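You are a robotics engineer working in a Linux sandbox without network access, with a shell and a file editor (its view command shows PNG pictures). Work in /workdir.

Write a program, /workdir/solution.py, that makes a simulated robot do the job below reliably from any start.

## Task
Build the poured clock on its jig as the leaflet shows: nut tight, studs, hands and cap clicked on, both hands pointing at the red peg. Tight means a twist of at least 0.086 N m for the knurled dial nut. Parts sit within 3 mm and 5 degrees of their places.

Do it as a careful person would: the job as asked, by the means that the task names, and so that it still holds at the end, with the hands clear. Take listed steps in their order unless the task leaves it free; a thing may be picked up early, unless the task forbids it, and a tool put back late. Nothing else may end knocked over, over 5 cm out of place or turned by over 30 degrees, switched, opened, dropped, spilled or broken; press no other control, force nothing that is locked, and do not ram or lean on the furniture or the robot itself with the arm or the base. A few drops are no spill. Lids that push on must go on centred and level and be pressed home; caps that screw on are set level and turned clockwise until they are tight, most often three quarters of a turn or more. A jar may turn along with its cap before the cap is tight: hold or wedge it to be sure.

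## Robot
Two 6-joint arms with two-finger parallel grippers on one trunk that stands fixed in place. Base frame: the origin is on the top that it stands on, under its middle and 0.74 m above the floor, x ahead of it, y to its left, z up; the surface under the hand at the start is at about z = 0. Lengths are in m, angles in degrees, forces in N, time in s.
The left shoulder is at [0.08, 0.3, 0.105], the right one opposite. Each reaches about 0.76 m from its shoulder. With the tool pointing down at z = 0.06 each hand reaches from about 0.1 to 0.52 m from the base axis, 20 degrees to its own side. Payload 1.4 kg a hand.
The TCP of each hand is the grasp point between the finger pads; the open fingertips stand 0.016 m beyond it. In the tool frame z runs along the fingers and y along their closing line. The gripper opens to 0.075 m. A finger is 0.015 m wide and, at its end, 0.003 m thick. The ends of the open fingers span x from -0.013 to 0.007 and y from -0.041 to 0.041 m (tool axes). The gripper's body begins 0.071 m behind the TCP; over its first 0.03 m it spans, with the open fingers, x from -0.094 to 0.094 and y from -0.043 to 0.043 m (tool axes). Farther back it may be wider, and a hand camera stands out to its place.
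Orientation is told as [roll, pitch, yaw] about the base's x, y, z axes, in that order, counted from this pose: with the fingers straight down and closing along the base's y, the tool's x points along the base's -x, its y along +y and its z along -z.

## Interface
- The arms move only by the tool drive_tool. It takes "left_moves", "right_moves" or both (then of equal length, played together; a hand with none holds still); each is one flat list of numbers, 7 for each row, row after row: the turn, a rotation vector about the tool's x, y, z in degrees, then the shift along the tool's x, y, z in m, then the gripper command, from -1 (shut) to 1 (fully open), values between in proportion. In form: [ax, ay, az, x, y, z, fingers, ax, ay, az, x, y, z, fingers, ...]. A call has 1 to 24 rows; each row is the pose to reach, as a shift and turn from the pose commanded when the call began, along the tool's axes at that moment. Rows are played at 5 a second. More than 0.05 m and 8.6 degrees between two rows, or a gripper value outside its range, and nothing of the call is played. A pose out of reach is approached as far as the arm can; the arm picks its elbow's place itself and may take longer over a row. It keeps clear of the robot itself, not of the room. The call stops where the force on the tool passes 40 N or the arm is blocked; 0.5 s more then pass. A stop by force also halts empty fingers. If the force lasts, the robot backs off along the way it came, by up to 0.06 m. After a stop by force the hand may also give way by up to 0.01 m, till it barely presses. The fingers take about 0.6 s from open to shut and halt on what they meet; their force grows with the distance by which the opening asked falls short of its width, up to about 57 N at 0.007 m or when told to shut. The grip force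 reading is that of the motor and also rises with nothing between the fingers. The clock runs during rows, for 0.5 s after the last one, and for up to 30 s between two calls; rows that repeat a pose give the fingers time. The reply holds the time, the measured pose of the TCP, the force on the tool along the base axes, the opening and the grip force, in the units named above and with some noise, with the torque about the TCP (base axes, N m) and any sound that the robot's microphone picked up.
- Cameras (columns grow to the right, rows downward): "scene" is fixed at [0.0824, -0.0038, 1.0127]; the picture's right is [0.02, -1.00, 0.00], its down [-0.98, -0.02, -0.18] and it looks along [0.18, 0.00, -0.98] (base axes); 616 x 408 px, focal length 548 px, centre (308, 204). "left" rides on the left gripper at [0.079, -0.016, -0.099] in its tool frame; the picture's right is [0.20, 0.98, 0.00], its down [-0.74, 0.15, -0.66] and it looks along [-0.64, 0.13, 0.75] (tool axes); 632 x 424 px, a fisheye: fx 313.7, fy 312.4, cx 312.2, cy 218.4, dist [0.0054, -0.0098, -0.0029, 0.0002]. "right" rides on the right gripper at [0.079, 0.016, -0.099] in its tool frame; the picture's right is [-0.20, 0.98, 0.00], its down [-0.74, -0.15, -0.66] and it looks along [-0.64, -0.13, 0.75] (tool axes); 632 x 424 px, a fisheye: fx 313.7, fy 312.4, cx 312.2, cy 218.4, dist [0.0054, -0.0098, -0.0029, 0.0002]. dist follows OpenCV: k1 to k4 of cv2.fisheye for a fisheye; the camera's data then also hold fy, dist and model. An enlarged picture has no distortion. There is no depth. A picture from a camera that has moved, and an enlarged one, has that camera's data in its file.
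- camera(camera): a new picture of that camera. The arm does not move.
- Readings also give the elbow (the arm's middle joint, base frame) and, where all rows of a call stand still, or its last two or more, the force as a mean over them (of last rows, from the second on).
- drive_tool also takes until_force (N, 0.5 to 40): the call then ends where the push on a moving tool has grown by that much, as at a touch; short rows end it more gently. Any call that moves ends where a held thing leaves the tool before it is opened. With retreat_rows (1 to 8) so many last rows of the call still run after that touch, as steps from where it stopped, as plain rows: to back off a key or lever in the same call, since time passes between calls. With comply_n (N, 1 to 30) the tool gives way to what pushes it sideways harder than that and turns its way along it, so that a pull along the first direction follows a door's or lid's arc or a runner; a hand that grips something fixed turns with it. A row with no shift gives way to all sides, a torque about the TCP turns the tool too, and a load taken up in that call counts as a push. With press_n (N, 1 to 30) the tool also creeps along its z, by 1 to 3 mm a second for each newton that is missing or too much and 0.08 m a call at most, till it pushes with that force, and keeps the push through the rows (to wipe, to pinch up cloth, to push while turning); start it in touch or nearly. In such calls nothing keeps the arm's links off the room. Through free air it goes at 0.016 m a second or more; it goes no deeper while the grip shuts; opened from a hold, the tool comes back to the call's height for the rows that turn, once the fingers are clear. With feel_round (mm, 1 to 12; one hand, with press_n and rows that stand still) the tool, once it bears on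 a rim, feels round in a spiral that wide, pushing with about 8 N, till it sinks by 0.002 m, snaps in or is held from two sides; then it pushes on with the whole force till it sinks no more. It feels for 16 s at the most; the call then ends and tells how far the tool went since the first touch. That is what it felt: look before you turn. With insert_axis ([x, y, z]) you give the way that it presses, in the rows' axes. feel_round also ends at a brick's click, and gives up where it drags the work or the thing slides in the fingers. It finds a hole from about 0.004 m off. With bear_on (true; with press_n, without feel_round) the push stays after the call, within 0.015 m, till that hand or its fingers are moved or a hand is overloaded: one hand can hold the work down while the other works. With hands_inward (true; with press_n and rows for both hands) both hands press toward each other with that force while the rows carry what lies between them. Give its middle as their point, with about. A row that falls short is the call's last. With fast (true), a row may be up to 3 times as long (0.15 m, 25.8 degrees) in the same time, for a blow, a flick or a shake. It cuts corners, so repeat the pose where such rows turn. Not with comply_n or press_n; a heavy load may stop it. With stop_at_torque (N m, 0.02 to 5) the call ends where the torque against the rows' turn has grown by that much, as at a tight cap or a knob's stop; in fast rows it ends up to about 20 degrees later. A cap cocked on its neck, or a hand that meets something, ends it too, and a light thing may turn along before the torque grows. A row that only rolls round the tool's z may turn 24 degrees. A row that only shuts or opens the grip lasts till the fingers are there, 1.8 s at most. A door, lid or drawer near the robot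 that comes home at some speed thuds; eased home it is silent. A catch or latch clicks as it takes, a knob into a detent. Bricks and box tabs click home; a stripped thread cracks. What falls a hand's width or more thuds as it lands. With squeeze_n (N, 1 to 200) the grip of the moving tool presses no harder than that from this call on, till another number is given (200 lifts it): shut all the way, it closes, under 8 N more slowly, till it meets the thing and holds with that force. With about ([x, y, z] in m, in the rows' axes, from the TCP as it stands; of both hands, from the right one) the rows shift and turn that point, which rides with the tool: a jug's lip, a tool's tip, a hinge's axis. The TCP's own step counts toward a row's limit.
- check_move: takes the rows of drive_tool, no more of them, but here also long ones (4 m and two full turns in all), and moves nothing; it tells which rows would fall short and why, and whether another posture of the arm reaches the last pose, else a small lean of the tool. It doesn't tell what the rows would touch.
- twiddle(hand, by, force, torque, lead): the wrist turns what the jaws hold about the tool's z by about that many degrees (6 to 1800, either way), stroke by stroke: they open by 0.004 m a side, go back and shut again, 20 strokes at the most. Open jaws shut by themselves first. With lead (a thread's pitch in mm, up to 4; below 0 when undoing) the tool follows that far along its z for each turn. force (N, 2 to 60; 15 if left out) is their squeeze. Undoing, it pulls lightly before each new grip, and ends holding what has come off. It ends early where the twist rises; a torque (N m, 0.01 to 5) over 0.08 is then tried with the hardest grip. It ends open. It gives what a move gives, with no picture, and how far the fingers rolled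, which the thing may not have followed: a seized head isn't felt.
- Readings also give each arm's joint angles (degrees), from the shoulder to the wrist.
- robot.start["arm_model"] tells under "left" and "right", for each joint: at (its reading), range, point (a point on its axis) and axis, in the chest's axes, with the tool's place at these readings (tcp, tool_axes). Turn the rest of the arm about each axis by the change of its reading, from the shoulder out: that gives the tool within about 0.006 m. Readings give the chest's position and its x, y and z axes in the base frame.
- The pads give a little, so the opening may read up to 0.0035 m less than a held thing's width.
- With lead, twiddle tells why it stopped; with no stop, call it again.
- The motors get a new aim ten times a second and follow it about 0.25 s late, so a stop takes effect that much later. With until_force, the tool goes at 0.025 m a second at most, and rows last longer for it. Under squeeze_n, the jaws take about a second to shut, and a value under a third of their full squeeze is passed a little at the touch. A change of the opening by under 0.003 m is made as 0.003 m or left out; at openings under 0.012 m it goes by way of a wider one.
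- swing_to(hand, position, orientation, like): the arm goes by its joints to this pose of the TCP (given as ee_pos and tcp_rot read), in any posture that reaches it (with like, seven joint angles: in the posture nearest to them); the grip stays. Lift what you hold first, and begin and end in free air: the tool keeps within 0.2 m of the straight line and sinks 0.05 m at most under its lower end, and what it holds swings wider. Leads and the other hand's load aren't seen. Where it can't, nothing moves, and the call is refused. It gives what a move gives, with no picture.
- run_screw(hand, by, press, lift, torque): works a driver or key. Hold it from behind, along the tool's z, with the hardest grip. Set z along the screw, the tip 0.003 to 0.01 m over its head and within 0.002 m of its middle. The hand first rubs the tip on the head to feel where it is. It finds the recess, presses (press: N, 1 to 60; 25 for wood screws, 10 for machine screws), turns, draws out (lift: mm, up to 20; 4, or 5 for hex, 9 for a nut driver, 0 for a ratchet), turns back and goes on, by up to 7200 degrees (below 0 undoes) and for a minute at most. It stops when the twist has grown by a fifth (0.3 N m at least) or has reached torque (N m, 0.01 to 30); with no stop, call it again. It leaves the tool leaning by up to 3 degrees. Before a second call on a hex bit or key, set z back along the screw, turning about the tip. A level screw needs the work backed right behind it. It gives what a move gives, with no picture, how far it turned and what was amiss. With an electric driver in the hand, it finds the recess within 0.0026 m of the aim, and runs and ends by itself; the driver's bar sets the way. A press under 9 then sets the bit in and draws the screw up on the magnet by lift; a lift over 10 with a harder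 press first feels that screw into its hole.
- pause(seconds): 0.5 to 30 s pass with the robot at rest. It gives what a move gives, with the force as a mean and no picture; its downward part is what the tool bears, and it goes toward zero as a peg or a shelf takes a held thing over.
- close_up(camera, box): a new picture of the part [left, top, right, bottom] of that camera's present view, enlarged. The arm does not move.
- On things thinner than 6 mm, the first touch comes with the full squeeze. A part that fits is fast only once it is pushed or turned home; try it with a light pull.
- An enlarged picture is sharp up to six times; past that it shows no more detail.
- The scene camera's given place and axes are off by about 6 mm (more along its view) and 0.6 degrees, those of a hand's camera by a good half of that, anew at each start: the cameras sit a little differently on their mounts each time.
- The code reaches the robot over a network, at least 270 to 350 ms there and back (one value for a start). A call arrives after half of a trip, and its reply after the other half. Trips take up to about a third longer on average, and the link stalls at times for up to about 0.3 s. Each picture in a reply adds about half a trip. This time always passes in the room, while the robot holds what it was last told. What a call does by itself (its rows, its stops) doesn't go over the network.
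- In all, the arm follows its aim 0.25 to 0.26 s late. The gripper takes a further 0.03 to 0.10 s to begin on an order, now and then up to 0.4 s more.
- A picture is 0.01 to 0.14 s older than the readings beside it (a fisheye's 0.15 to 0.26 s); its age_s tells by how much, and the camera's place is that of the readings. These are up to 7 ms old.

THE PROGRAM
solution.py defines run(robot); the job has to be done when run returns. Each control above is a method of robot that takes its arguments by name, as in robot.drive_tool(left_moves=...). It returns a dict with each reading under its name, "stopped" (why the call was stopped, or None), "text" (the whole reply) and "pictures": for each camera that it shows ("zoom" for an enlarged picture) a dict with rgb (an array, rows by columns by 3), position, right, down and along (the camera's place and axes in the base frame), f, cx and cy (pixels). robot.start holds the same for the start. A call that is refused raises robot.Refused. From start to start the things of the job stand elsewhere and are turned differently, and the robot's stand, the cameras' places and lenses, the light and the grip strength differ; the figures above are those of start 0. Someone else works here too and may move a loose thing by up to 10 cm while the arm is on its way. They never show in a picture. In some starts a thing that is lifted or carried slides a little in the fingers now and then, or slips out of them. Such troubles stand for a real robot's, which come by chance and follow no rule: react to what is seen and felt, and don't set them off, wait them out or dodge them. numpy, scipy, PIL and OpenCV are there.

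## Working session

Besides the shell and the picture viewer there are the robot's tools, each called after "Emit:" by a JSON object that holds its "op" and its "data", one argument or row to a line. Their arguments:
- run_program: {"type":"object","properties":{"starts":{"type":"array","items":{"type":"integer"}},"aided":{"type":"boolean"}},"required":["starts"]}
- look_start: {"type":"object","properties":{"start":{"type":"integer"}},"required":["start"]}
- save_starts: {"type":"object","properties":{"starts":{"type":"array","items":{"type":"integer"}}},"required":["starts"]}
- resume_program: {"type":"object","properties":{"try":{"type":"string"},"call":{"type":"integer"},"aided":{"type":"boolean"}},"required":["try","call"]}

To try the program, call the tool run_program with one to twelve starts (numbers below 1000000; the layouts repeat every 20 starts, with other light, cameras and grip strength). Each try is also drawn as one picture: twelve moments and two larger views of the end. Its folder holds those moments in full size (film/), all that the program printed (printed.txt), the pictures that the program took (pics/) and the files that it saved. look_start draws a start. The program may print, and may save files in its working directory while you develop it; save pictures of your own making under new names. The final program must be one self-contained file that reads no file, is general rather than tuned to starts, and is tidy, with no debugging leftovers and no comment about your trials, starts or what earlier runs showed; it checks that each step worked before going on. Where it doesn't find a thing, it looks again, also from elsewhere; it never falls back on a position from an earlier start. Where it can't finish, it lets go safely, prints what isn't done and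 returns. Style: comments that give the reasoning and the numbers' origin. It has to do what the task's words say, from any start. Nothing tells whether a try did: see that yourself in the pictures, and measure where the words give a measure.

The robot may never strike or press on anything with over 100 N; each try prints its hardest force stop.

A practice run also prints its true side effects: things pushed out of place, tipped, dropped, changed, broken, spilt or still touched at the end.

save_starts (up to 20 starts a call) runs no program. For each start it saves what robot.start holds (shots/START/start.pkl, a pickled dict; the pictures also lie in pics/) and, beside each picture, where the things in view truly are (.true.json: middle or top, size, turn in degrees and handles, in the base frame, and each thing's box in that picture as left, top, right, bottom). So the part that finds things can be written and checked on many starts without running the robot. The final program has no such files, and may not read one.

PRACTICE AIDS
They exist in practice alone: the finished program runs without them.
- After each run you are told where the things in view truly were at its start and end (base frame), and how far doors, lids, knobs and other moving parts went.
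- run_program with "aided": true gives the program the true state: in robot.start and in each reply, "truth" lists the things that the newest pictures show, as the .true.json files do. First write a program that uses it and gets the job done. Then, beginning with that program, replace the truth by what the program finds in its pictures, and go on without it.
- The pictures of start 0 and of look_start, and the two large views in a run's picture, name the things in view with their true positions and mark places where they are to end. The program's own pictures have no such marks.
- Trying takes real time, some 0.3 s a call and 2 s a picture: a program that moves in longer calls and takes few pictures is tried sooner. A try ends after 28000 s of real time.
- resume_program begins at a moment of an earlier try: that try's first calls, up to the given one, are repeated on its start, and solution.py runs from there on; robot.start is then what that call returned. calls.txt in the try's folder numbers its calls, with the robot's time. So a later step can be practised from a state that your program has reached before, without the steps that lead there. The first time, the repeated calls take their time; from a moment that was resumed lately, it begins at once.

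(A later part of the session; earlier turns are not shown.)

```bash
cd /workdir && wc -l src/*.py && cat build.sh && cat src/c_arm.py
```

```text
   227 src/a_core.py
   153 src/b_calib.py
   237 src/c_arm.py
   257 src/d_fit.py
    50 src/e_parts.py
    52 src/f_survey.py
   262 src/g_find.py
   499 src/h_bench.py
   364 src/i_steps.py
  2101 total
#!/bin/bash
# build.sh [extra.py]: dev build; build.sh final: final build
cd /workdir
if [ "$1" = final ]; then python3 mkfinal.py; else cat src/*.py dev.py $1 > solution.py; fi
python3 -m py_compile solution.py


# ---------------------------------------------------------------- moving and looking

FULL_OPENING = 0.075
CLEAR_LEVEL = 0.086  # the finished clock stands 78 mm high, and nothing near it is taller
TURNING_RADIUS = 0.2  # nearer to the arm's upright axis, a turning hand's camera meets the shoulder
# Outer corners of the open fingers and of the camera (tool frame), as one hand's camera shows the other hand.
GRIPPER = np.array([(x, side * y, z) for side in (1, -1) for x, y, z in [
    (7, 41, 16), (-13, 41, 16), (-96, 62, -54), (92, 30, -96), (104, 30, -111)]]) * MM
SWING = np.array([1, 1, -1, 1, 1, 1.3])  # how the joints share a shake


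class Arm:
    """One arm, worked in true poses: the calibration is applied on the way to and from the robot."""

    def __init__(self, cell, hand):
        self.cell, self.hand = cell, hand
        start = cell.robot.start
        chest = Pose(start["chest position"], np.transpose(start["chest axes"]))
        self.model = ArmModel(cell.spec[hand], chest)
        self.side = 1 if hand == "left" else -1
        self.opening = FULL_OPENING  # as last commanded
        self.fix = Pose()  # from the calibrated tool frame to the frame of the fingers as the camera sees them
        self.bias = np.zeros(3)  # what the TCP's reading lacks
        self.lens = start["pictures"][hand]
        self.mount = self.read_pose.inv() @ Picture(self.lens).given  # its camera in the read tool frame
        self.aim = None  # the read pose last asked for; None where the robot has taken the measured one instead
        self.load = None  # what the fingers hold
        self.mask = self.table = None  # the pixels of its camera that show the room, and the table's tint in them
        self.make_up = 0.0  # the part of the last move's miss that the next one makes up

    def reading(self, name):
        return np.array(self.cell.readings[f"{self.hand}_{name}"])

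    @property
    def q(self):
        return self.reading("joint angles")[JOINTS]

    @property
    def read_pose(self):
        R = Rotation.from_euler("xyz", self.reading("tcp_rot"), degrees=True).as_matrix()
        return Pose(self.reading("ee_pos") + self.bias, R @ FINGERS_DOWN)

    @property
    def pose(self):
        return self.model.correction(self.q) @ self.read_pose @ self.fix

    @property
    def eye(self):
        """The camera's true pose in the frame of the fingers."""
        return self.fix.inv() @ self.mount @ Pose(self.model.errors[MOUNT_SHIFT], turn(self.model.errors[MOUNT_TURN]))

    @property
    def width(self):
        return float(self.reading("grip_width"))

    def aim_for(self, pose, q):
        """The read pose and joint readings at which the tool truly has this pose."""
        for _ in range(2):
            aim = self.model.correction(q).inv() @ pose @ self.fix.inv()
            found = self.model.solve(aim, q)
            if found is None:
                return aim, None
            q = found
        return aim, q

    def joints_for(self, pose):
        """Joint readings for a pose in the usual elbow-up posture, limits ignored; None if out of reach."""
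        azimuth = bearing(pose.p - self.model.point[0])
        roll = wrap(bearing(np.cross(pose.R[:, 1], UP)) - azimuth)
        return self.aim_for(pose, np.array([-self.side * azimuth, 15, 95, 60, 90, self.side * roll]))[1]

    def slack(self, pose):
        """Degrees from the nearest joint limit at this pose."""
        return self.model.slack(self.joints_for(pose))

    @property
    def fingers(self):
        return float(np.clip(2 * self.opening / FULL_OPENING - 1, -1, 1))

    def drive(self, rows, **options):
        reply = self.cell.call("drive_tool", **{self.hand + "_moves": [float(v) for v in rows]}, **options)
        if reply["stopped"]:
            self.aim = None
        if self.load is not None and self.width < self.load.kind.width - 5 * MM:
            name, self.load, self.aim = self.load.kind.name, None, None
            raise Lost(f"the {name} is not in the fingers")
        return reply

    def go(self, *targets, opening=None, stride=0.035, touch=False, shake=0.0, **options):
        """Move in straight lines through the targets; the last call's reply is returned.

        touch: the move is meant to end against something.
        shake: degrees by which all joints swing to and fro, dying away over the last 14 rows. This works off
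        their friction and play, and cuts the scatter at the fingertips from 1 mm to 0.3 mm.
        """
        if opening is not None:
            self.opening = opening
        poses, last = [], self.pose
        for target in targets:
            poses += line(last, target, stride)
            last = target
        swings = np.zeros(len(poses))
        if shake:
            poses += [last] * (15 - min(len(poses), 9) if touch else 14)
            swings = np.r_[np.zeros(len(poses) - 15), shake * np.linspace(1, 0, 15) * (-1) ** np.arange(15)]
        for first in range(0, len(poses), 24):
            base = self.read_pose if self.aim is None else self.aim.toward(self.read_pose, self.make_up)
            q, rows = self.q, []
            for pose, swing in list(zip(poses, swings))[first:first + 24]:
                self.aim, found = self.aim_for(pose, q)
                q = q if found is None else found
                step = base.inv() @ self.aim
                if swing:
                    step = step @ self.model.chain(q)[2].inv() @ self.model.chain(q + swing * SWING)[2]
                rows += [*turn_of(step.R), *step.p, self.fingers]
            reply = self.drive(rows, **options)
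            # Rows count from the commanded pose. A miss after a shake is a real offset and is made up in the next
            # move; otherwise it is mostly friction, and against a thing it is the push.
            self.make_up = 0.0 if touch else 0.6 if shake else 0.3
            if reply["stopped"] or not touch and length(self.aim.p - self.read_pose.p) > 5 * MM:
                self.aim = None
                break
        return reply

    def outward(self, point):
        """From the arm's upright axis to a point, level."""
        return flat(point - self.model.point[0])

    def raised(self, pose):
        """The pose over this one at which hand and load clear all things; it leans out if the joints need that."""
        points = GRIPPER if self.load is None else np.vstack([GRIPPER, self.load.held @ self.load.shape.points])
        away = self.outward(pose.p)
        place, options = pose.p + unit(away) * max(TURNING_RADIUS - length(away), 0), []
        for lean in (0, 4, 8, 13, 20, 28, 36):
            R = turn(np.cross(unit(away), UP) * lean) @ pose.R
            options.append(Pose(flat(place, max(pose.p[2], CLEAR_LEVEL - (points @ R[2]).min())), R))
            if self.slack(options[-1]) > 0.5:
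                return options[-1]
        return max(options, key=self.slack)

    def route(self, target):
        """Poses that lead up, across and down to the target, turning the way round that the wrist allows."""
        first, last = self.raised(self.pose), self.raised(target)
        q = self.joints_for(last)
        expected = 0.0 if q is None else self.side * (q - self.q) @ [-1, 0, 0, 0, 0, 1]
        change = last.R @ first.R.T
        twist = expected + wrap(bearing([change[0, 0] + change[1, 1], change[1, 0] - change[0, 1]]) - expected)
        untwisted = Pose(last.p, turn(-twist * UP) @ last.R)
        across = []
        for part in np.linspace(0, 1, int(abs(twist) / 35 + length(last.p - first.p) / 0.15) + 2)[1:-1]:
            between = first.toward(untwisted, part)
            across.append(self.raised(Pose(between.p, turn(part * twist * UP) @ between.R)))
        # Among the parts the hand goes straight up and down, as the raised poses may lie farther out.
        up, down = (pose.moved(UP * max(0.055 - pose.p[2], 0)) for pose in (self.pose, target))
        return [up, first, *across, last, down, target]

    def can_reach(self, pose):
        """Ask the robot, which also knows its own body, about a pose and the places 25 mm over and 5 mm inside it."""
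        poses = self.route(pose.moved(UP * 0.025)) + [pose, pose.moved(-5 * MM * unit(self.outward(pose.p)))]
        q, rows = self.q, []
        for waypoint in poses:
            aim, found = self.aim_for(waypoint, q)
            q, step = q if found is None else found, self.read_pose.inv() @ aim
            rows += [*turn_of(step.R), *step.p, self.fingers]
        text = self.cell.call("check_move", **{self.hand + "_moves": [float(v) for v in rows]})["text"]
        short = re.search(r"fall short: ([^(]*)", text)
        return short is None or max(map(int, re.findall(r"\d+", short.group(1)))) <= len(poses) - 3

    def travel(self, target, opening=None, shake=0.0):
        """Go to the target over the top of all things; the fingers take their new opening once they are up."""
        for _ in range(3):
            route = self.route(target)
            if opening not in (None, self.opening) and self.pose.p[2] < route[1].p[2] - 0.01:
                self.go(*route[:2])
                route = route[2:]
            if "force" in (self.go(*route, opening=opening, shake=shake)["stopped"] or ""):
                raise Lost(f"something is in the way of the {self.hand} hand")
            if length(target.p - self.pose.p) < 8 * MM:
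                return
        raise Trouble(f"the {self.hand} arm does not get to its place")

    def set_fingers(self, opening, rows=3, **options):
        self.opening = opening
        return self.drive(([0.0] * 6 + [self.fingers]) * rows, **options)

    def _placed(self, data):
        picture = Picture(data)
        picture.hand, picture.q, picture.read = self.hand, self.q, self.read_pose
        picture.pose = self.model.camera(picture.q, picture.given)
        picture.tool, picture.opening = picture.pose @ self.eye.inv(), self.width
        return picture

    def picture(self):
        return self._placed(self.cell.call("camera", camera=self.hand)["pictures"][self.hand])

    def close_up(self, points, margin=0.01):
        """An enlarged picture that shows the points with a margin (m) round them."""
        view, points = Picture(self.lens), np.atleast_2d(points)
        view.pose = self.pose @ self.eye
        pixels = view.project(points)
        pad = margin * view.focal[0] / np.linalg.norm(points - view.pose.p, axis=1).min()
        middle, half = (pixels.min(0) + pixels.max(0)) / 2, max(np.ptp(pixels, axis=0).max() / 2 + pad, 45)
        half = min(half, view.size[1] / 2 - 1)
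        middle = np.clip(middle, half, view.size - 1 - half)
        box = [int(v) for v in np.r_[middle - half, middle + half]]
        return self._placed(self.cell.call("close_up", camera=self.hand, box=box)["pictures"]["zoom"])


def line(start, end, stride):
    """Poses from start (left out) to end, in steps that drive_tool accepts."""
    steps = int(np.ceil(max(length(end.p - start.p) / stride, length(turn_of(end.R @ start.R.T)) / 7.0, 1)))
    return [start.toward(end, (i + 1) / steps) for i in range(steps)]


class Cell:
    """The robot with its latest readings."""

    def __init__(self, robot):
        self.robot, self.readings, self.spec = robot, robot.start, robot.start["arm_model"]
        self.unsnapped = 0  # how many parts have yet to be heard snapping home
        self.arms = {hand: Arm(self, hand) for hand in HANDS}

    def call(self, name, **arguments):
        try:
            reply = getattr(self.robot, name)(**arguments)
        except self.robot.Refused as refusal:
            for arm in self.arms.values():
                arm.aim = None
            raise Stuck(f"the robot refuses a call ({refusal})") from refusal
        if "left_ee_pos" in reply:
            self.readings = reply
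        # A push fit snaps as it goes home, and pops if it comes off again.
        for sound in re.findall("snap|click|pop", " ".join(re.findall("heard:.*", reply["text"]))):
            self.unsnapped = self.unsnapped + 1 if sound == "pop" else max(self.unsnapped - 1, 0)
        return reply
```

```bash
cd /workdir && cat src/h_bench.py
```

```text
# ---------------------------------------------------------------- choosing a grip

YAWS = range(-180, 180, 15)
TIP_CORNERS = np.array([[TIP_NEAR, 0, TIP_Z], [TIP_FAR, 0, TIP_Z]])
# For turning a part over: the point of the pads that takes it, and the middle of the round side that they take.
PAD, WAIST = TIP_CORNERS.mean(0) - 2.7 * MM * UP, 3.9 * MM * UP
LET_GO = 8 * MM  # how much wider than a part the fingers open to leave it


@functools.lru_cache(None)
def hand_points(opening):
    """Points on the fingers' edges and ends, close enough not to miss a pin, on the camera and on the body's far side."""
    points = []
    for up in np.r_[0, 2, 4:54:3, 54:70.1:1.5] * MM:
        far, thickness = finger_section(up)
        rim = (far, TIP_NEAR) if up > 0.02 else np.linspace(far, TIP_NEAR, 4 + int(up / 0.005))
        points += [(x, side * (opening / 2 + out), TIP_Z - up) for x in rim for side in (1, -1)
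                   for out in np.linspace(0, thickness, 2 + int(thickness / 0.007))]
    points += [(x, y, z) for x, _, z in GRIPPER[3:5] for y in np.linspace(-0.03, 0.03, 13)]
    points += [(-0.096, y, z) for y in np.linspace(-0.043, 0.043, 13) for z in np.arange(-0.11, -0.055, 0.004)]
    return np.array(points)


def tips_at(point, yaw, lean):
    """The tool pose whose fingertips cross the upright through point, with their lower corner level with it."""
    R = tool_axes(yaw, lean)
    near, far = TIP_CORNERS @ R.T
    crossing = far + (near - far) * (0.5 + 0.43 * np.sin(np.radians(lean)))
    return Pose(point - flat(crossing, min(near[2], far[2])), R)


def off_floor(pose, floor):
    """The tool pose, raised as far as the fingertips need to clear a floor."""
    return pose.moved(UP * max(floor + 1.2 * MM - (pose @ TIP_CORNERS)[:, 2].min(), 0))


def upright_grips(thing):
    """(cost, tool pose, opening) of the grips in which an upright thing can be mounted.

    A lean of 16 degrees suits the arms' reach best. A hand's hub sits firmly between the pads only at multiples of
    45 degrees to its blade; the fingers should keep off the blade, and the camera should see it.
    """
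    kind = thing.kind
    if thing.shape is FACE:
        yield from face_grips(thing)
        return
    yaws = {0: dict.fromkeys(YAWS, 0), 90: dict.fromkeys(range(0, 360, 90), 0),
            360: {-45: 0, 0: 0.3, 45: 0.8, 135: 1, -135: 1, 180: 1, 90: 3, -90: 3}}[kind.period]
    for yaw, lean in itertools.product(yaws, (16, 8, 24, 0, 32, -12)):
        cost = abs(lean - 16) / 6 + yaws[yaw]
        for extra, gap in ((0, 12 * MM), (3, 7 * MM)):
            yield cost + extra, thing.pose @ tips_at(UP * kind.tips, yaw, lean), kind.width + gap


def face_grips(face):
    """The face is far wider than the jaws. One fingertip's corner goes into a stud hole, the other takes the rim."""
    lean, opening, depth = 35, 31 * MM, 5 * MM - face.kind.tips
    slope = np.tan(np.radians(lean))
    for hole, side in itertools.product(range(0, 360, 90), (90, -90)):
        R = tool_axes(hole + side, lean)
        # The corner is shifted so that the part of it that dips under the surface lies in the middle of the hole.
        corner = (heading(hole) * (0.062 + opening / 2) + UP * face.kind.tips
                  - heading(hole + side) * depth * (1 / slope - slope) / 2)
        yield 0, face.pose @ Pose(corner - R @ TIP_CORNERS[0], R), opening


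def centred(thing, tool, pose):
    """A gripped thing's pose, shifted into the middle between the pads; only the face is not held round its axis."""
    across = tool.R[:, 1]
    return pose.moved(across * (across @ (tool.p - pose @ WAIST)) * (thing.shape is not FACE))


def pad_grips(thing, yaws, leans):
    """(cost, tool pose, opening) of grips that take a thing round its waist, however it rests."""
    for yaw, lean, (cost, gap) in itertools.product(yaws, leans, ((0, 12 * MM), (3, 7 * MM))):
        R = tool_axes(yaw, lean)
        yield cost, off_floor(Pose(thing.pose @ WAIST - R @ PAD, R), thing.floor), thing.kind.width + gap


def turning_grips(thing, back=(-32, -28, -24, -20), forth=(36, 40, 44, 48)):
    """Grips from which leaning the hand the other way turns the thing toward upright.

    The fingers' far corners touch the table at a lean of -37 degrees, and the camera at 52.
    """
    if tilt_of(thing.pose) > 135:
        return list(pad_grips(thing, YAWS, (*back, *forth)))
    top = bearing(thing.pose.R[:, 2])
    return [*pad_grips(thing, [top], back), *pad_grips(thing, [top + 180], forth)]


def carrying_grips(thing):
    """Grips that only have to move a thing. The jaws swing a lying one round if they meet it askew."""
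    if not thing.kind.tilts:
        return upright_grips(thing)
    return [(cost + 6 * abs(grip.R[:, 1] @ thing.pose.R[:, 2]), grip, opening)
            for cost, grip, opening in pad_grips(thing, YAWS, (0, 16, -16, -24, -32))]


def cheapest(options):
    """The options whose first entry, their cost, is finite, in order of that cost."""
    return sorted((option for option in options if option[0] < np.inf), key=lambda option: option[0])


class Planner:
    """Rates the poses of one arm among the things as they stand now."""

    def __init__(self, arm, things):
        self.arm, self.things, self.costs, self.reachable = arm, things, {}, {}

    @staticmethod
    def key(pose):
        return (*np.round(pose.p / (2 * MM)), *np.round(pose.R[:, :2].ravel() * 30))

    def cost(self, pose, opening):
        """0 with 4 mm of room and 10 degrees to every joint's limit, more with less, infinite without."""
        key = (*self.key(pose), opening)
        if key not in self.costs:
            self.costs[key] = np.inf
            # The fingertips are meant to be near their floor, so their room is taken 4 mm higher. The rest of
            # the hand is not, and it is given twice the room.
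            points = hand_points(opening)
            tips = points[:, 2] > TIP_Z - 0.012
            touching, higher = gaps(np.array([pose @ points, pose @ points + 4 * MM * UP]), self.things)
            room = min(higher[tips].min(), touching[~tips].min() / 2 + MM)
            if touching.min() > 0 and room > 0.8 * MM and touching[points[:, 2] < -0.02].min() > 3 * MM:
                slack = min(self.arm.slack(pose), self.arm.slack(pose.moved(UP * 0.025)))
                twist = wrap(bearing(np.cross(pose.R[:, 1], UP)) - bearing(self.arm.outward(pose.p)))
                if slack > 1:
                    self.costs[key] = 2 * max(4 - room / MM, 0) + 0.3 * max(10 - slack, 0) + abs(twist) / 90
        return self.costs[key]

    def can_reach(self, pose):
        key = self.key(pose)
        if key not in self.reachable:
            self.reachable[key] = self.arm.can_reach(pose)
        return self.reachable[key]

    def plan(self, thing, grips, goals):
        """The cheapest (grip, opening, goal, tool pose there) that is clear at both ends, or None.

        goals gives (cost, pose of the thing) for each way that the thing may be held.
        """
        starts = [(extra + self.cost(grip, opening), grip, opening) for extra, grip, opening in grips]
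        best, least = None, np.inf
        for cost, grip, opening in cheapest(starts):
            held = grip.inv() @ thing.pose
            for more, goal in cheapest(goals(held) if cost < least else []):
                if cost + more >= least:
                    break
                end = goal @ held.inv()
                total = cost + more + self.cost(end, thing.kind.width + LET_GO)
                if total < least - 0.1 and self.can_reach(grip) and self.can_reach(end):
                    best, least = (grip, opening, goal, end), total
        note("plan", thing.kind.name, float(least), *((best[0], best[1] * 1000, best[3]) if best else ()))
        return best


# ---------------------------------------------------------------- the things on the table

SEEN = 0.3  # an outline's score from which a thing counts as seen; chance gives up to 0.2


class Bench:
    """Keeps track of the things, and finds, turns and takes the loose ones."""

    def __init__(self, cell):
        self.cell = cell
        self.fixed = []  # the jig, the board and what is mounted
        self.loose = {}  # by name: the sightings, likeliest first
        self.keep_out = []
        self.awkward = []  # places at which no useful grip was found
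        pictures = tour(cell)
        calibrate(cell, pictures)
        self.sort_out(pictures)

    def mounted(self, name):
        return [thing for thing in self.fixed if thing.kind.name == name]

    def others(self, thing=None):
        """All things but this one, without the unlikely sightings."""
        likely = [other for name, seen in self.loose.items() for other in seen[:KINDS[name].count - len(self.mounted(name))]]
        return [other for other in self.fixed + likely if other is not thing]

    def hiding(self, thing):
        return [other for other in self.others(thing) if other.kind.name != "board" or thing.floor > 0]

    def follow(self, overview, kind):
        """Find the jig or the board. If it has been moved since it was last seen, what is mounted has gone along."""
        riders = [thing for thing in self.fixed if (thing.shape is BOARD) == (kind.shape is BOARD)]
        seen = overview.find(kind, [], [kind.level])[:1]
        if not riders:
            self.fixed += seen
            return
        before = self.mounted(kind.name)[0].pose
        fits = [overview.outlined(kind, pose, []) for pose in [before] + [thing.pose for thing in seen]]
        score, now = fits[-1] if fits[-1][0] > fits[0][0] + 0.05 else fits[0]
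        note("follow", kind.name, *[f[0] for f in fits], (now.pose.p - before.p) * 1000)
        if score > CHANCE and length(flat(now.pose.p - before.p)) > 3 * MM:
            motion = about(before.p, UP * (bearing(now.pose.R[:, 0]) - bearing(before.R[:, 0]))).moved(flat(now.pose.p - before.p))
            for thing in riders:
                thing.pose = motion @ thing.pose

    def sort_out(self, pictures):
        """Find all that is not mounted yet. Once the face is on, it hides the jig and is looked for in its stead."""
        overview, self.loose = Overview(pictures, self.cell.arms), {}
        for kind in (DIAL if self.mounted("face") else KINDS["jig"], KINDS["board"]):
            self.follow(overview, kind)
        for name, kind in KINDS.items():
            if kind.width and len(self.mounted(name)) < kind.count:
                # What has slipped from the fingers may lie on the mounted face.
                levels = [kind.level] + [0.048] * len(self.mounted("face"))
                self.loose[name] = overview.find(kind, self.others(), levels)
        for board in self.mounted("board"):
            # Past the board's far edge stand the leaflet and other things that the outlines do not cover.
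            edge = (board.pose @ BOARD.points)[:, 0].max() / MM + 25
            self.keep_out = [Thing(None, Pose(), shape=Shape(blocks=[(oblong(edge, 900, -900, 900), 0, 75)], spacing=500))]

    def look_round(self):
        self.sort_out(tour(self.cell))

    def the(self, name):
        """The jig, the board or a part that is mounted."""
        if not self.mounted(name):
            self.look_round()
        if not self.mounted(name):
            raise Trouble(f"the {name} is nowhere to be seen")
        return self.mounted(name)[0]

    def planner(self, arm, thing):
        return Planner(arm, self.others(thing) + self.keep_out)

    def use(self, hand):
        """This arm, with the other one out of its way."""
        other = self.cell.arms["left" if hand == "right" else "right"]
        if other.side * other.pose.p[1] < 0.35:
            park(other)
        return self.cell.arms[hand]

    # ------------------------------------------------------------ looking

    def look(self, arm, things, margin):
        """A close-up of as much of the things as lies near the hand."""
        if arm.load is not None:
            arm.load.pose = arm.pose @ arm.load.held
        points = np.vstack([thing.pose @ thing.shape.points for thing in things])
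        distance = np.linalg.norm(points - arm.pose.p, axis=1)
        return Edges(arm.close_up(points[distance < max(0.085, np.percentile(distance, 20))], margin + 2 * MM))

    def spot(self, arm, thing, reach, needed=SEEN, yaws=(0,)):
        """Measure a resting thing anew; it is lost if it is not within reach."""
        aslant = thing.shape is MOVEMENT and tilt_of(thing.pose) > 1
        spread = [2 * aslant, 2 * aslant, 3 * bool(thing.kind.period or tilt_of(thing.pose) > 1), 3, 3, 1.0 * aslant]
        poses = [about(thing.pose.p, UP * yaw) @ thing.pose for yaw in yaws]
        score, pose = fit(self.look(arm, [thing], reach), thing.shape, poses, reach, spread, self.hiding(thing))
        note("spot", thing.kind.name, score, pose.p * 1000, tilt_of(pose), (pose.p - thing.pose.p) * 1000)
        if score < needed:
            raise Lost(f"the {thing.kind.name} is not where it was seen")
        thing.pose = pose

    def face_toward(self, arm, thing, lean, beyond=0.0):
        """Bring the camera to a clear view of a thing; the more the hand leans, the flatter is the view.

        beyond: how far the fingertips stand past the thing, so that they hide less of it.
        """
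        planner = self.planner(arm, thing)
        over, views = flat(thing.middle, (thing.pose @ thing.shape.points)[:, 2].max() + 0.015), []
        for yaw, other_lean in itertools.product(YAWS, range(-16, 45, 12)):
            pose = tips_at(over + heading(yaw) * beyond, yaw, other_lean)
            sight = np.linspace(over - 0.018 * UP, pose @ arm.eye.p, 40)[3:]
            hidden = gaps(sight, planner.things).min() < 2 * MM
            views.append((abs(other_lean - lean) / 6 + 4 * hidden + planner.cost(pose, 0.05), pose))
        view = next((pose for _, pose in cheapest(views) if arm.can_reach(pose)), None)
        if view is None:
            raise Lost(f"the {thing.kind.name} is out of reach")
        arm.travel(view, FULL_OPENING if thing.kind.width > 0.025 else 0.05)

    def posture(self, arm, thing):
        """Find how a part rests that can tumble. A view from above places it; a flat one shows which end is up."""
        views = []
        for lean in (8, 44):
            self.face_toward(arm, thing, lean)
            views.append(self.look(arm, [thing], 10 * MM))
        # The two scores of a true fit mostly add up to 1.3 or more; chance on the face's swirls stays under 1.
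        posture = Posture(thing, views, self.hiding(thing))
        evidence, *scores, pose = posture.on_floor(self.fixed)
        note("posture", thing.kind.name, *scores, pose.p * 1000, tilt_of(pose), (pose.p - thing.pose.p) * 1000, evidence)
        if sum(scores) < 1.3:
            free = posture.anyhow()
            note("NOTE free posture", *free[1:3], free[3].p * 1000, tilt_of(free[3]), free[0])
            if free[0] > 1.25 * evidence:
                _, *scores, pose = free
                lowest = (pose @ thing.shape.points)[:, 2].min()
                thing.floor = min(floors_at(thing.kind, pose.p, self.fixed), key=lambda z: abs(z - lowest))
        if min(scores) < CHANCE or sum(scores) < 1:
            raise Lost(f"the {thing.kind.name} is not where it was seen")
        thing.pose = pose

    def examine(self, arm, thing):
        """Go and see in close-ups whether a sighting is true, and how the thing rests."""
        kind = thing.kind
        if kind.tilts:
            self.posture(arm, thing)
        else:
            self.face_toward(arm, thing, 8)
            self.spot(arm, thing, 10 * MM, yaws=(0, -5, 5) if kind.period else (0,))
        if any(length(flat(other.middle - thing.middle)) < 0.7 * kind.width for other in self.mounted(kind.name)):
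            raise Lost(f"that {kind.name} is mounted already")
        thing.lay = thing.pose

    def locate(self, name):
        """The arm for a thing of this name, and the thing as it rests now; looks round again if none is seen."""
        for _ in range(3):
            for thing in list(self.loose[name]):
                arm = self.use("left" if thing.pose.p[1] > 0.14 or name == "face" else "right")
                try:
                    self.examine(arm, thing)
                    return arm, thing
                except Lost:
                    self.loose[name].remove(thing)
            self.look_round()
        raise Trouble(f"the {name} is nowhere to be seen")

    def check_hold(self, arm, edges=None, hidden_by=()):
        """Measure how the load sits in the fingers. If it has slid, it has gone down and swung about the pads."""
        thing = arm.load
        edges = edges or self.look(arm, [thing], 4 * MM)
        tool = edges.picture.tool
        before, across = centred(thing, tool, tool @ thing.held), unit(flat(tool.R[:, 1]))
        frame, spread = np.column_stack([np.cross(across, UP), across, UP]), [1.5, 1.5, 1, 0.4, 0.3, 0.3]
        score, pose = refine([edges], thing.shape, before, spread, hidden_by, frame=frame)
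        if thing.shape in (HOUR, MINUTE):  # a hand can also spin, which only its blade shows
            spun = [refine([edges], thing.shape, pose @ Pose(R=turn(UP * spin)), spread, hidden_by, frame=frame)
                    for spin in range(-18, 19, 3)]
            score, pose = max(spun, key=lambda entry: explained(edges, thing.shape, *entry, hidden_by))
        note("hold", thing.kind.name, score, frame.T @ (pose.p - before.p) * 1000, frame.T @ turn_of(pose.R @ before.R.T))
        if score < 0.68 + 0.07 * bool(thing.kind.period):
            slid = [(about(tool @ PAD, swing * across) @ pose).moved(-UP * drop * MM)
                    for swing in range(-30, 31, 6) for drop in np.arange(-2, 7, 0.5)]
            fits = [refine([edges], thing.shape, start, spread, hidden_by, frame=frame)
                    for start in search(edges, thing.shape, slid, 0, hidden_by)[:3]]
            if thing.kind.period:  # the face also sags and a hand rolls, which moves their far edges a long way
                loose = [3, 3, 2, 1, 1, 3] if thing.shape is FACE else [3, 3, 3, 1, 0.3, 1]
                fits.append(refine([edges], thing.shape, before, loose, hidden_by, FAR_REACHES, frame))
            other_score, other = max(fits, key=lambda entry: entry[0], default=(0, pose))
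            if other_score > max(score + (0.04 if thing.kind.period else 0.1), SEEN):
                score, pose = other_score, other
                note("NOTE slid", thing.kind.name, score, frame.T @ (pose.p - before.p) * 1000, frame.T @ turn_of(pose.R @ before.R.T))
        thing.held = tool.inv() @ pose
        thing.pose = tool @ thing.held

    # ------------------------------------------------------------ taking and leaving

    def grip(self, arm, thing, grip, opening, square=True):
        """Shut the fingers on the thing, looking at it again on the way down. square: the pads meet it squarely."""
        kind, local = thing.kind, thing.pose.inv() @ grip
        hover = 8 * MM + min((thing.pose @ thing.shape.points)[:, 2].max() - (grip @ TIP_CORNERS)[:, 2].min(), 0.014)
        arm.travel(grip.moved(UP * hover), opening, shake=0.3)
        self.spot(arm, thing, 5 * MM)
        grip = thing.pose @ local
        arm.go(grip.moved(UP * (hover - 3 * MM)), shake=0.3)
        arm.go(grip.moved(-UP * 0.5 * MM), stride=2 * MM, touch=True, shake=0.3)
        if arm.pose.p[2] < grip.p[2] - 0.8 * MM:  # from so low a grip the fingertips would meet the seat first
            arm.go(grip.moved(UP * (grip.p[2] - arm.pose.p[2] - 0.5 * MM)), touch=True, shake=0.3)
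        note("miss", (arm.pose.p - grip.p) * 1000)
        if arm.pose.p[2] - grip.p[2] > 2.2 * MM:
            raise Lost(f"the fingers do not get down to the {kind.name}")
        arm.set_fingers(0, 7, squeeze_n=kind.squeeze)
        note("width", arm.width * 1000)
        if not -5 * MM < arm.width - kind.width < 4 * MM:
            arm.set_fingers(opening, 4)
            raise Lost(f"the fingers have missed the {kind.name}")
        thing.pose = centred(thing, arm.pose, thing.pose)
        if square:
            self.spot(arm, thing, 2 * MM, needed=0)
        arm.load, thing.held = thing, arm.pose.inv() @ thing.pose

    def take(self, arm, thing, grip, opening, square=True):
        self.grip(arm, thing, grip, opening, square)
        self.loose[thing.kind.name].remove(thing)
        arm.go(arm.pose.moved(UP * 0.014), stride=3.5 * MM)
        if square:
            self.check_hold(arm)

    def release(self, arm):
        """Stop pressing, open the fingers a little and rise off the thing."""
        thing = arm.load
        arm.go(arm.pose, touch=True)
        thing.pose, arm.load = arm.pose @ thing.held, None
        arm.set_fingers(0.031 if thing.shape is FACE else thing.kind.width + LET_GO, 4)
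        arm.go(arm.pose.moved(UP * 0.022), stride=6 * MM)

    def clear_places(self, arm, thing):
        """The places nearest to a thing that are level and bare all round it, and where a hand can lean any way."""
        places, things = GRID[::20, ::20].reshape(-1, 3), self.others(thing) + self.keep_out
        places = [p for p in places if 0.19 < length(arm.outward(p)) < 0.33 and -0.48 < p[1] * -arm.side < 0.02
                  and p[0] > 0.12 and length(p) > 0.175 and all(length(p - spot) > 0.04 for spot in self.awkward)]
        size = np.linalg.norm(thing.shape.points[:, :2], axis=1).max() + 0.016
        around, found = np.array([heading(angle) * size * part for angle in YAWS for part in (0.3, 0.65, 1)]), []
        for place in sorted(places, key=lambda p: length(p - thing.pose.p)):
            for z in (0, BOARD.blocks[0][2]):
                if gaps(flat(place, z + MM) + around, things).min() > 0 > gaps(flat(place, z - MM) + around, things).max():
                    found.append(flat(place, z))
        return found[:10]

    def resting_goals(self, arm, thing, tilt, planner):
        """For Planner.plan: poses in which to set a thing down, so that it settles at this tilt.

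        A stud stands safely only in the rack. Anything that is still to be turned needs room for the next grip.
        """
        kind = thing.kind
        if kind.shape is FACE:  # it goes back where it lay, turned a good way toward the peg
            missing = bearing(self.the("jig").pose.R[:, 0]) - bearing(thing.lay.R[:, 0])
            return lambda held: [(abs(wrap(missing - angle)) / 20, about(thing.lay.p, UP * angle) @ thing.lay) for angle in YAWS]
        holes = [hole for hole in rack_holes(self.the("board")) if gaps(hole + 4 * MM * UP, self.others(thing)) > 2 * MM]
        in_rack = kind.shape is STUD and tilt == 0
        places = holes if in_rack else self.clear_places(arm, thing)

        @functools.lru_cache(None)
        def next_cost(index, top):
            lying = Thing(kind, kind.resting(places[index], turn(UP * top) @ turn([0, 90, 0])), places[index][2])
            return min([20] + [planner.cost(grip, opening) for _, grip, opening in turning_grips(lying, [-28], [44])])

        def goals(held):
            misses = {lean: abs(tilt_of(Pose(R=tool_axes(0, lean)) @ held) - tilt) for lean in range(-32, 49, 4)}
            for lean, yaw in itertools.product(sorted(misses, key=lambda a: misses[a] + abs(a) / 50)[:5], YAWS):
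                R = tool_axes(yaw, lean) @ held.R
                for index, place in enumerate(places if misses[lean] < 27 else ()):
                    goal = kind.resting(place, R)
                    if in_rack:  # the stem in the hole, and the head's lower edge on the rack
                        goal = Pose(place + flat(2.5 * MM * R[:, 2], 7 * MM * length(R[:2, 2])), R)
                    later = next_cost(index, round(bearing(R[:, 2]) / 15) * 15) if tilt == 90 else 0
                    yield misses[lean] / 2 + later, off_floor(goal @ held.inv(), place[2]) @ held
        return goals

    def set_down(self, arm, goal, end):
        """Leave the load at a resting goal, with the tool at end; it becomes the first sighting of its kind."""
        thing = arm.load
        end = end.moved(flat(goal @ thing.kind.middle - end @ thing.held @ thing.kind.middle))
        arm.travel(end.moved(UP * 8 * MM), shake=0.3)
        arm.go(end.moved(-UP * MM), stride=1.5 * MM, touch=True, shake=0.3)
        if thing.shape is STUD and tilt_of(goal) < 45:
            circle(arm, end.moved(-UP * MM))
        note("set down", (arm.pose.p - end.p) * 1000, arm.reading("wrist_force"))
        self.release(arm)
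        thing.floor = min(floors_at(thing.kind, thing.middle, self.fixed), key=lambda z: abs(z - goal.p[2]))
        if not thing.kind.tilts:
            thing.pose = Pose(flat(thing.pose.p, thing.floor), turn(UP * bearing(thing.pose.R[:, 0])))
        self.loose[thing.kind.name].insert(0, thing)

    def put_away(self):
        """Let go of whatever is held; a loose thing is set down at a clear place."""
        for arm in self.cell.arms.values():
            if arm.load in self.fixed:
                self.release(arm)
            elif arm.load is not None:
                thing = arm.load
                arm.go(*arm.route(arm.pose)[:2])
                planner = self.planner(arm, thing)
                goals = self.resting_goals(arm, thing, quarter_of(arm.pose @ thing.held), planner)
                ends = [(cost + planner.cost(end := goal @ thing.held.inv(), thing.kind.width + LET_GO), goal, end)
                        for cost, goal in goals(thing.held)]
                for _, goal, end in cheapest(ends):
                    if planner.can_reach(end):
                        self.set_down(arm, goal, end)
                        break

    def fetch(self, name, seats):
        """Take a thing in a grip that suits one of the seats; returns the arm and that seat.

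        A thing that has tumbled is turned a quarter at a time: taken with the hand leaning one way, and set down
        with it leaning the other way. A thing in a tight spot is first carried to a clear one.
        """
        for _ in range(8):
            arm, thing = self.locate(name)
            planner, tilt, square = self.planner(arm, thing), quarter_of(thing.pose), True
            if tilt == 0:
                plan = planner.plan(thing, upright_grips(thing), lambda held: [(0, seat) for seat in seats])
                if plan:
                    self.take(arm, thing, *plan[:2])
                    return arm, plan[2]
            else:
                plan = planner.plan(thing, turning_grips(thing), self.resting_goals(arm, thing, tilt - 90, planner))
            if not plan:
                self.awkward.append(flat(thing.middle))
                square = abs(thing.pose.R[2, 2]) > 0.95
                for goal_tilt in [tilt] + [90] * (not square):
                    plan = plan or planner.plan(thing, carrying_grips(thing), self.resting_goals(arm, thing, goal_tilt, planner))
            if not plan:
                raise Trouble(f"there is no way to grip the {name}")
            self.take(arm, thing, *plan[:2], square)
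            self.set_down(arm, *plan[2:])
        raise Trouble(f"the {name} does not come to stand upright")


def circle(arm, pose):
    """Rub round in a spiral from 3 mm out to the middle: a part that rests on a rim drops in on the way."""
    arm.go(*[pose.moved(heading(90 * row) * 3 * MM * (1 - row / 22)) for row in range(23)], touch=True)
```

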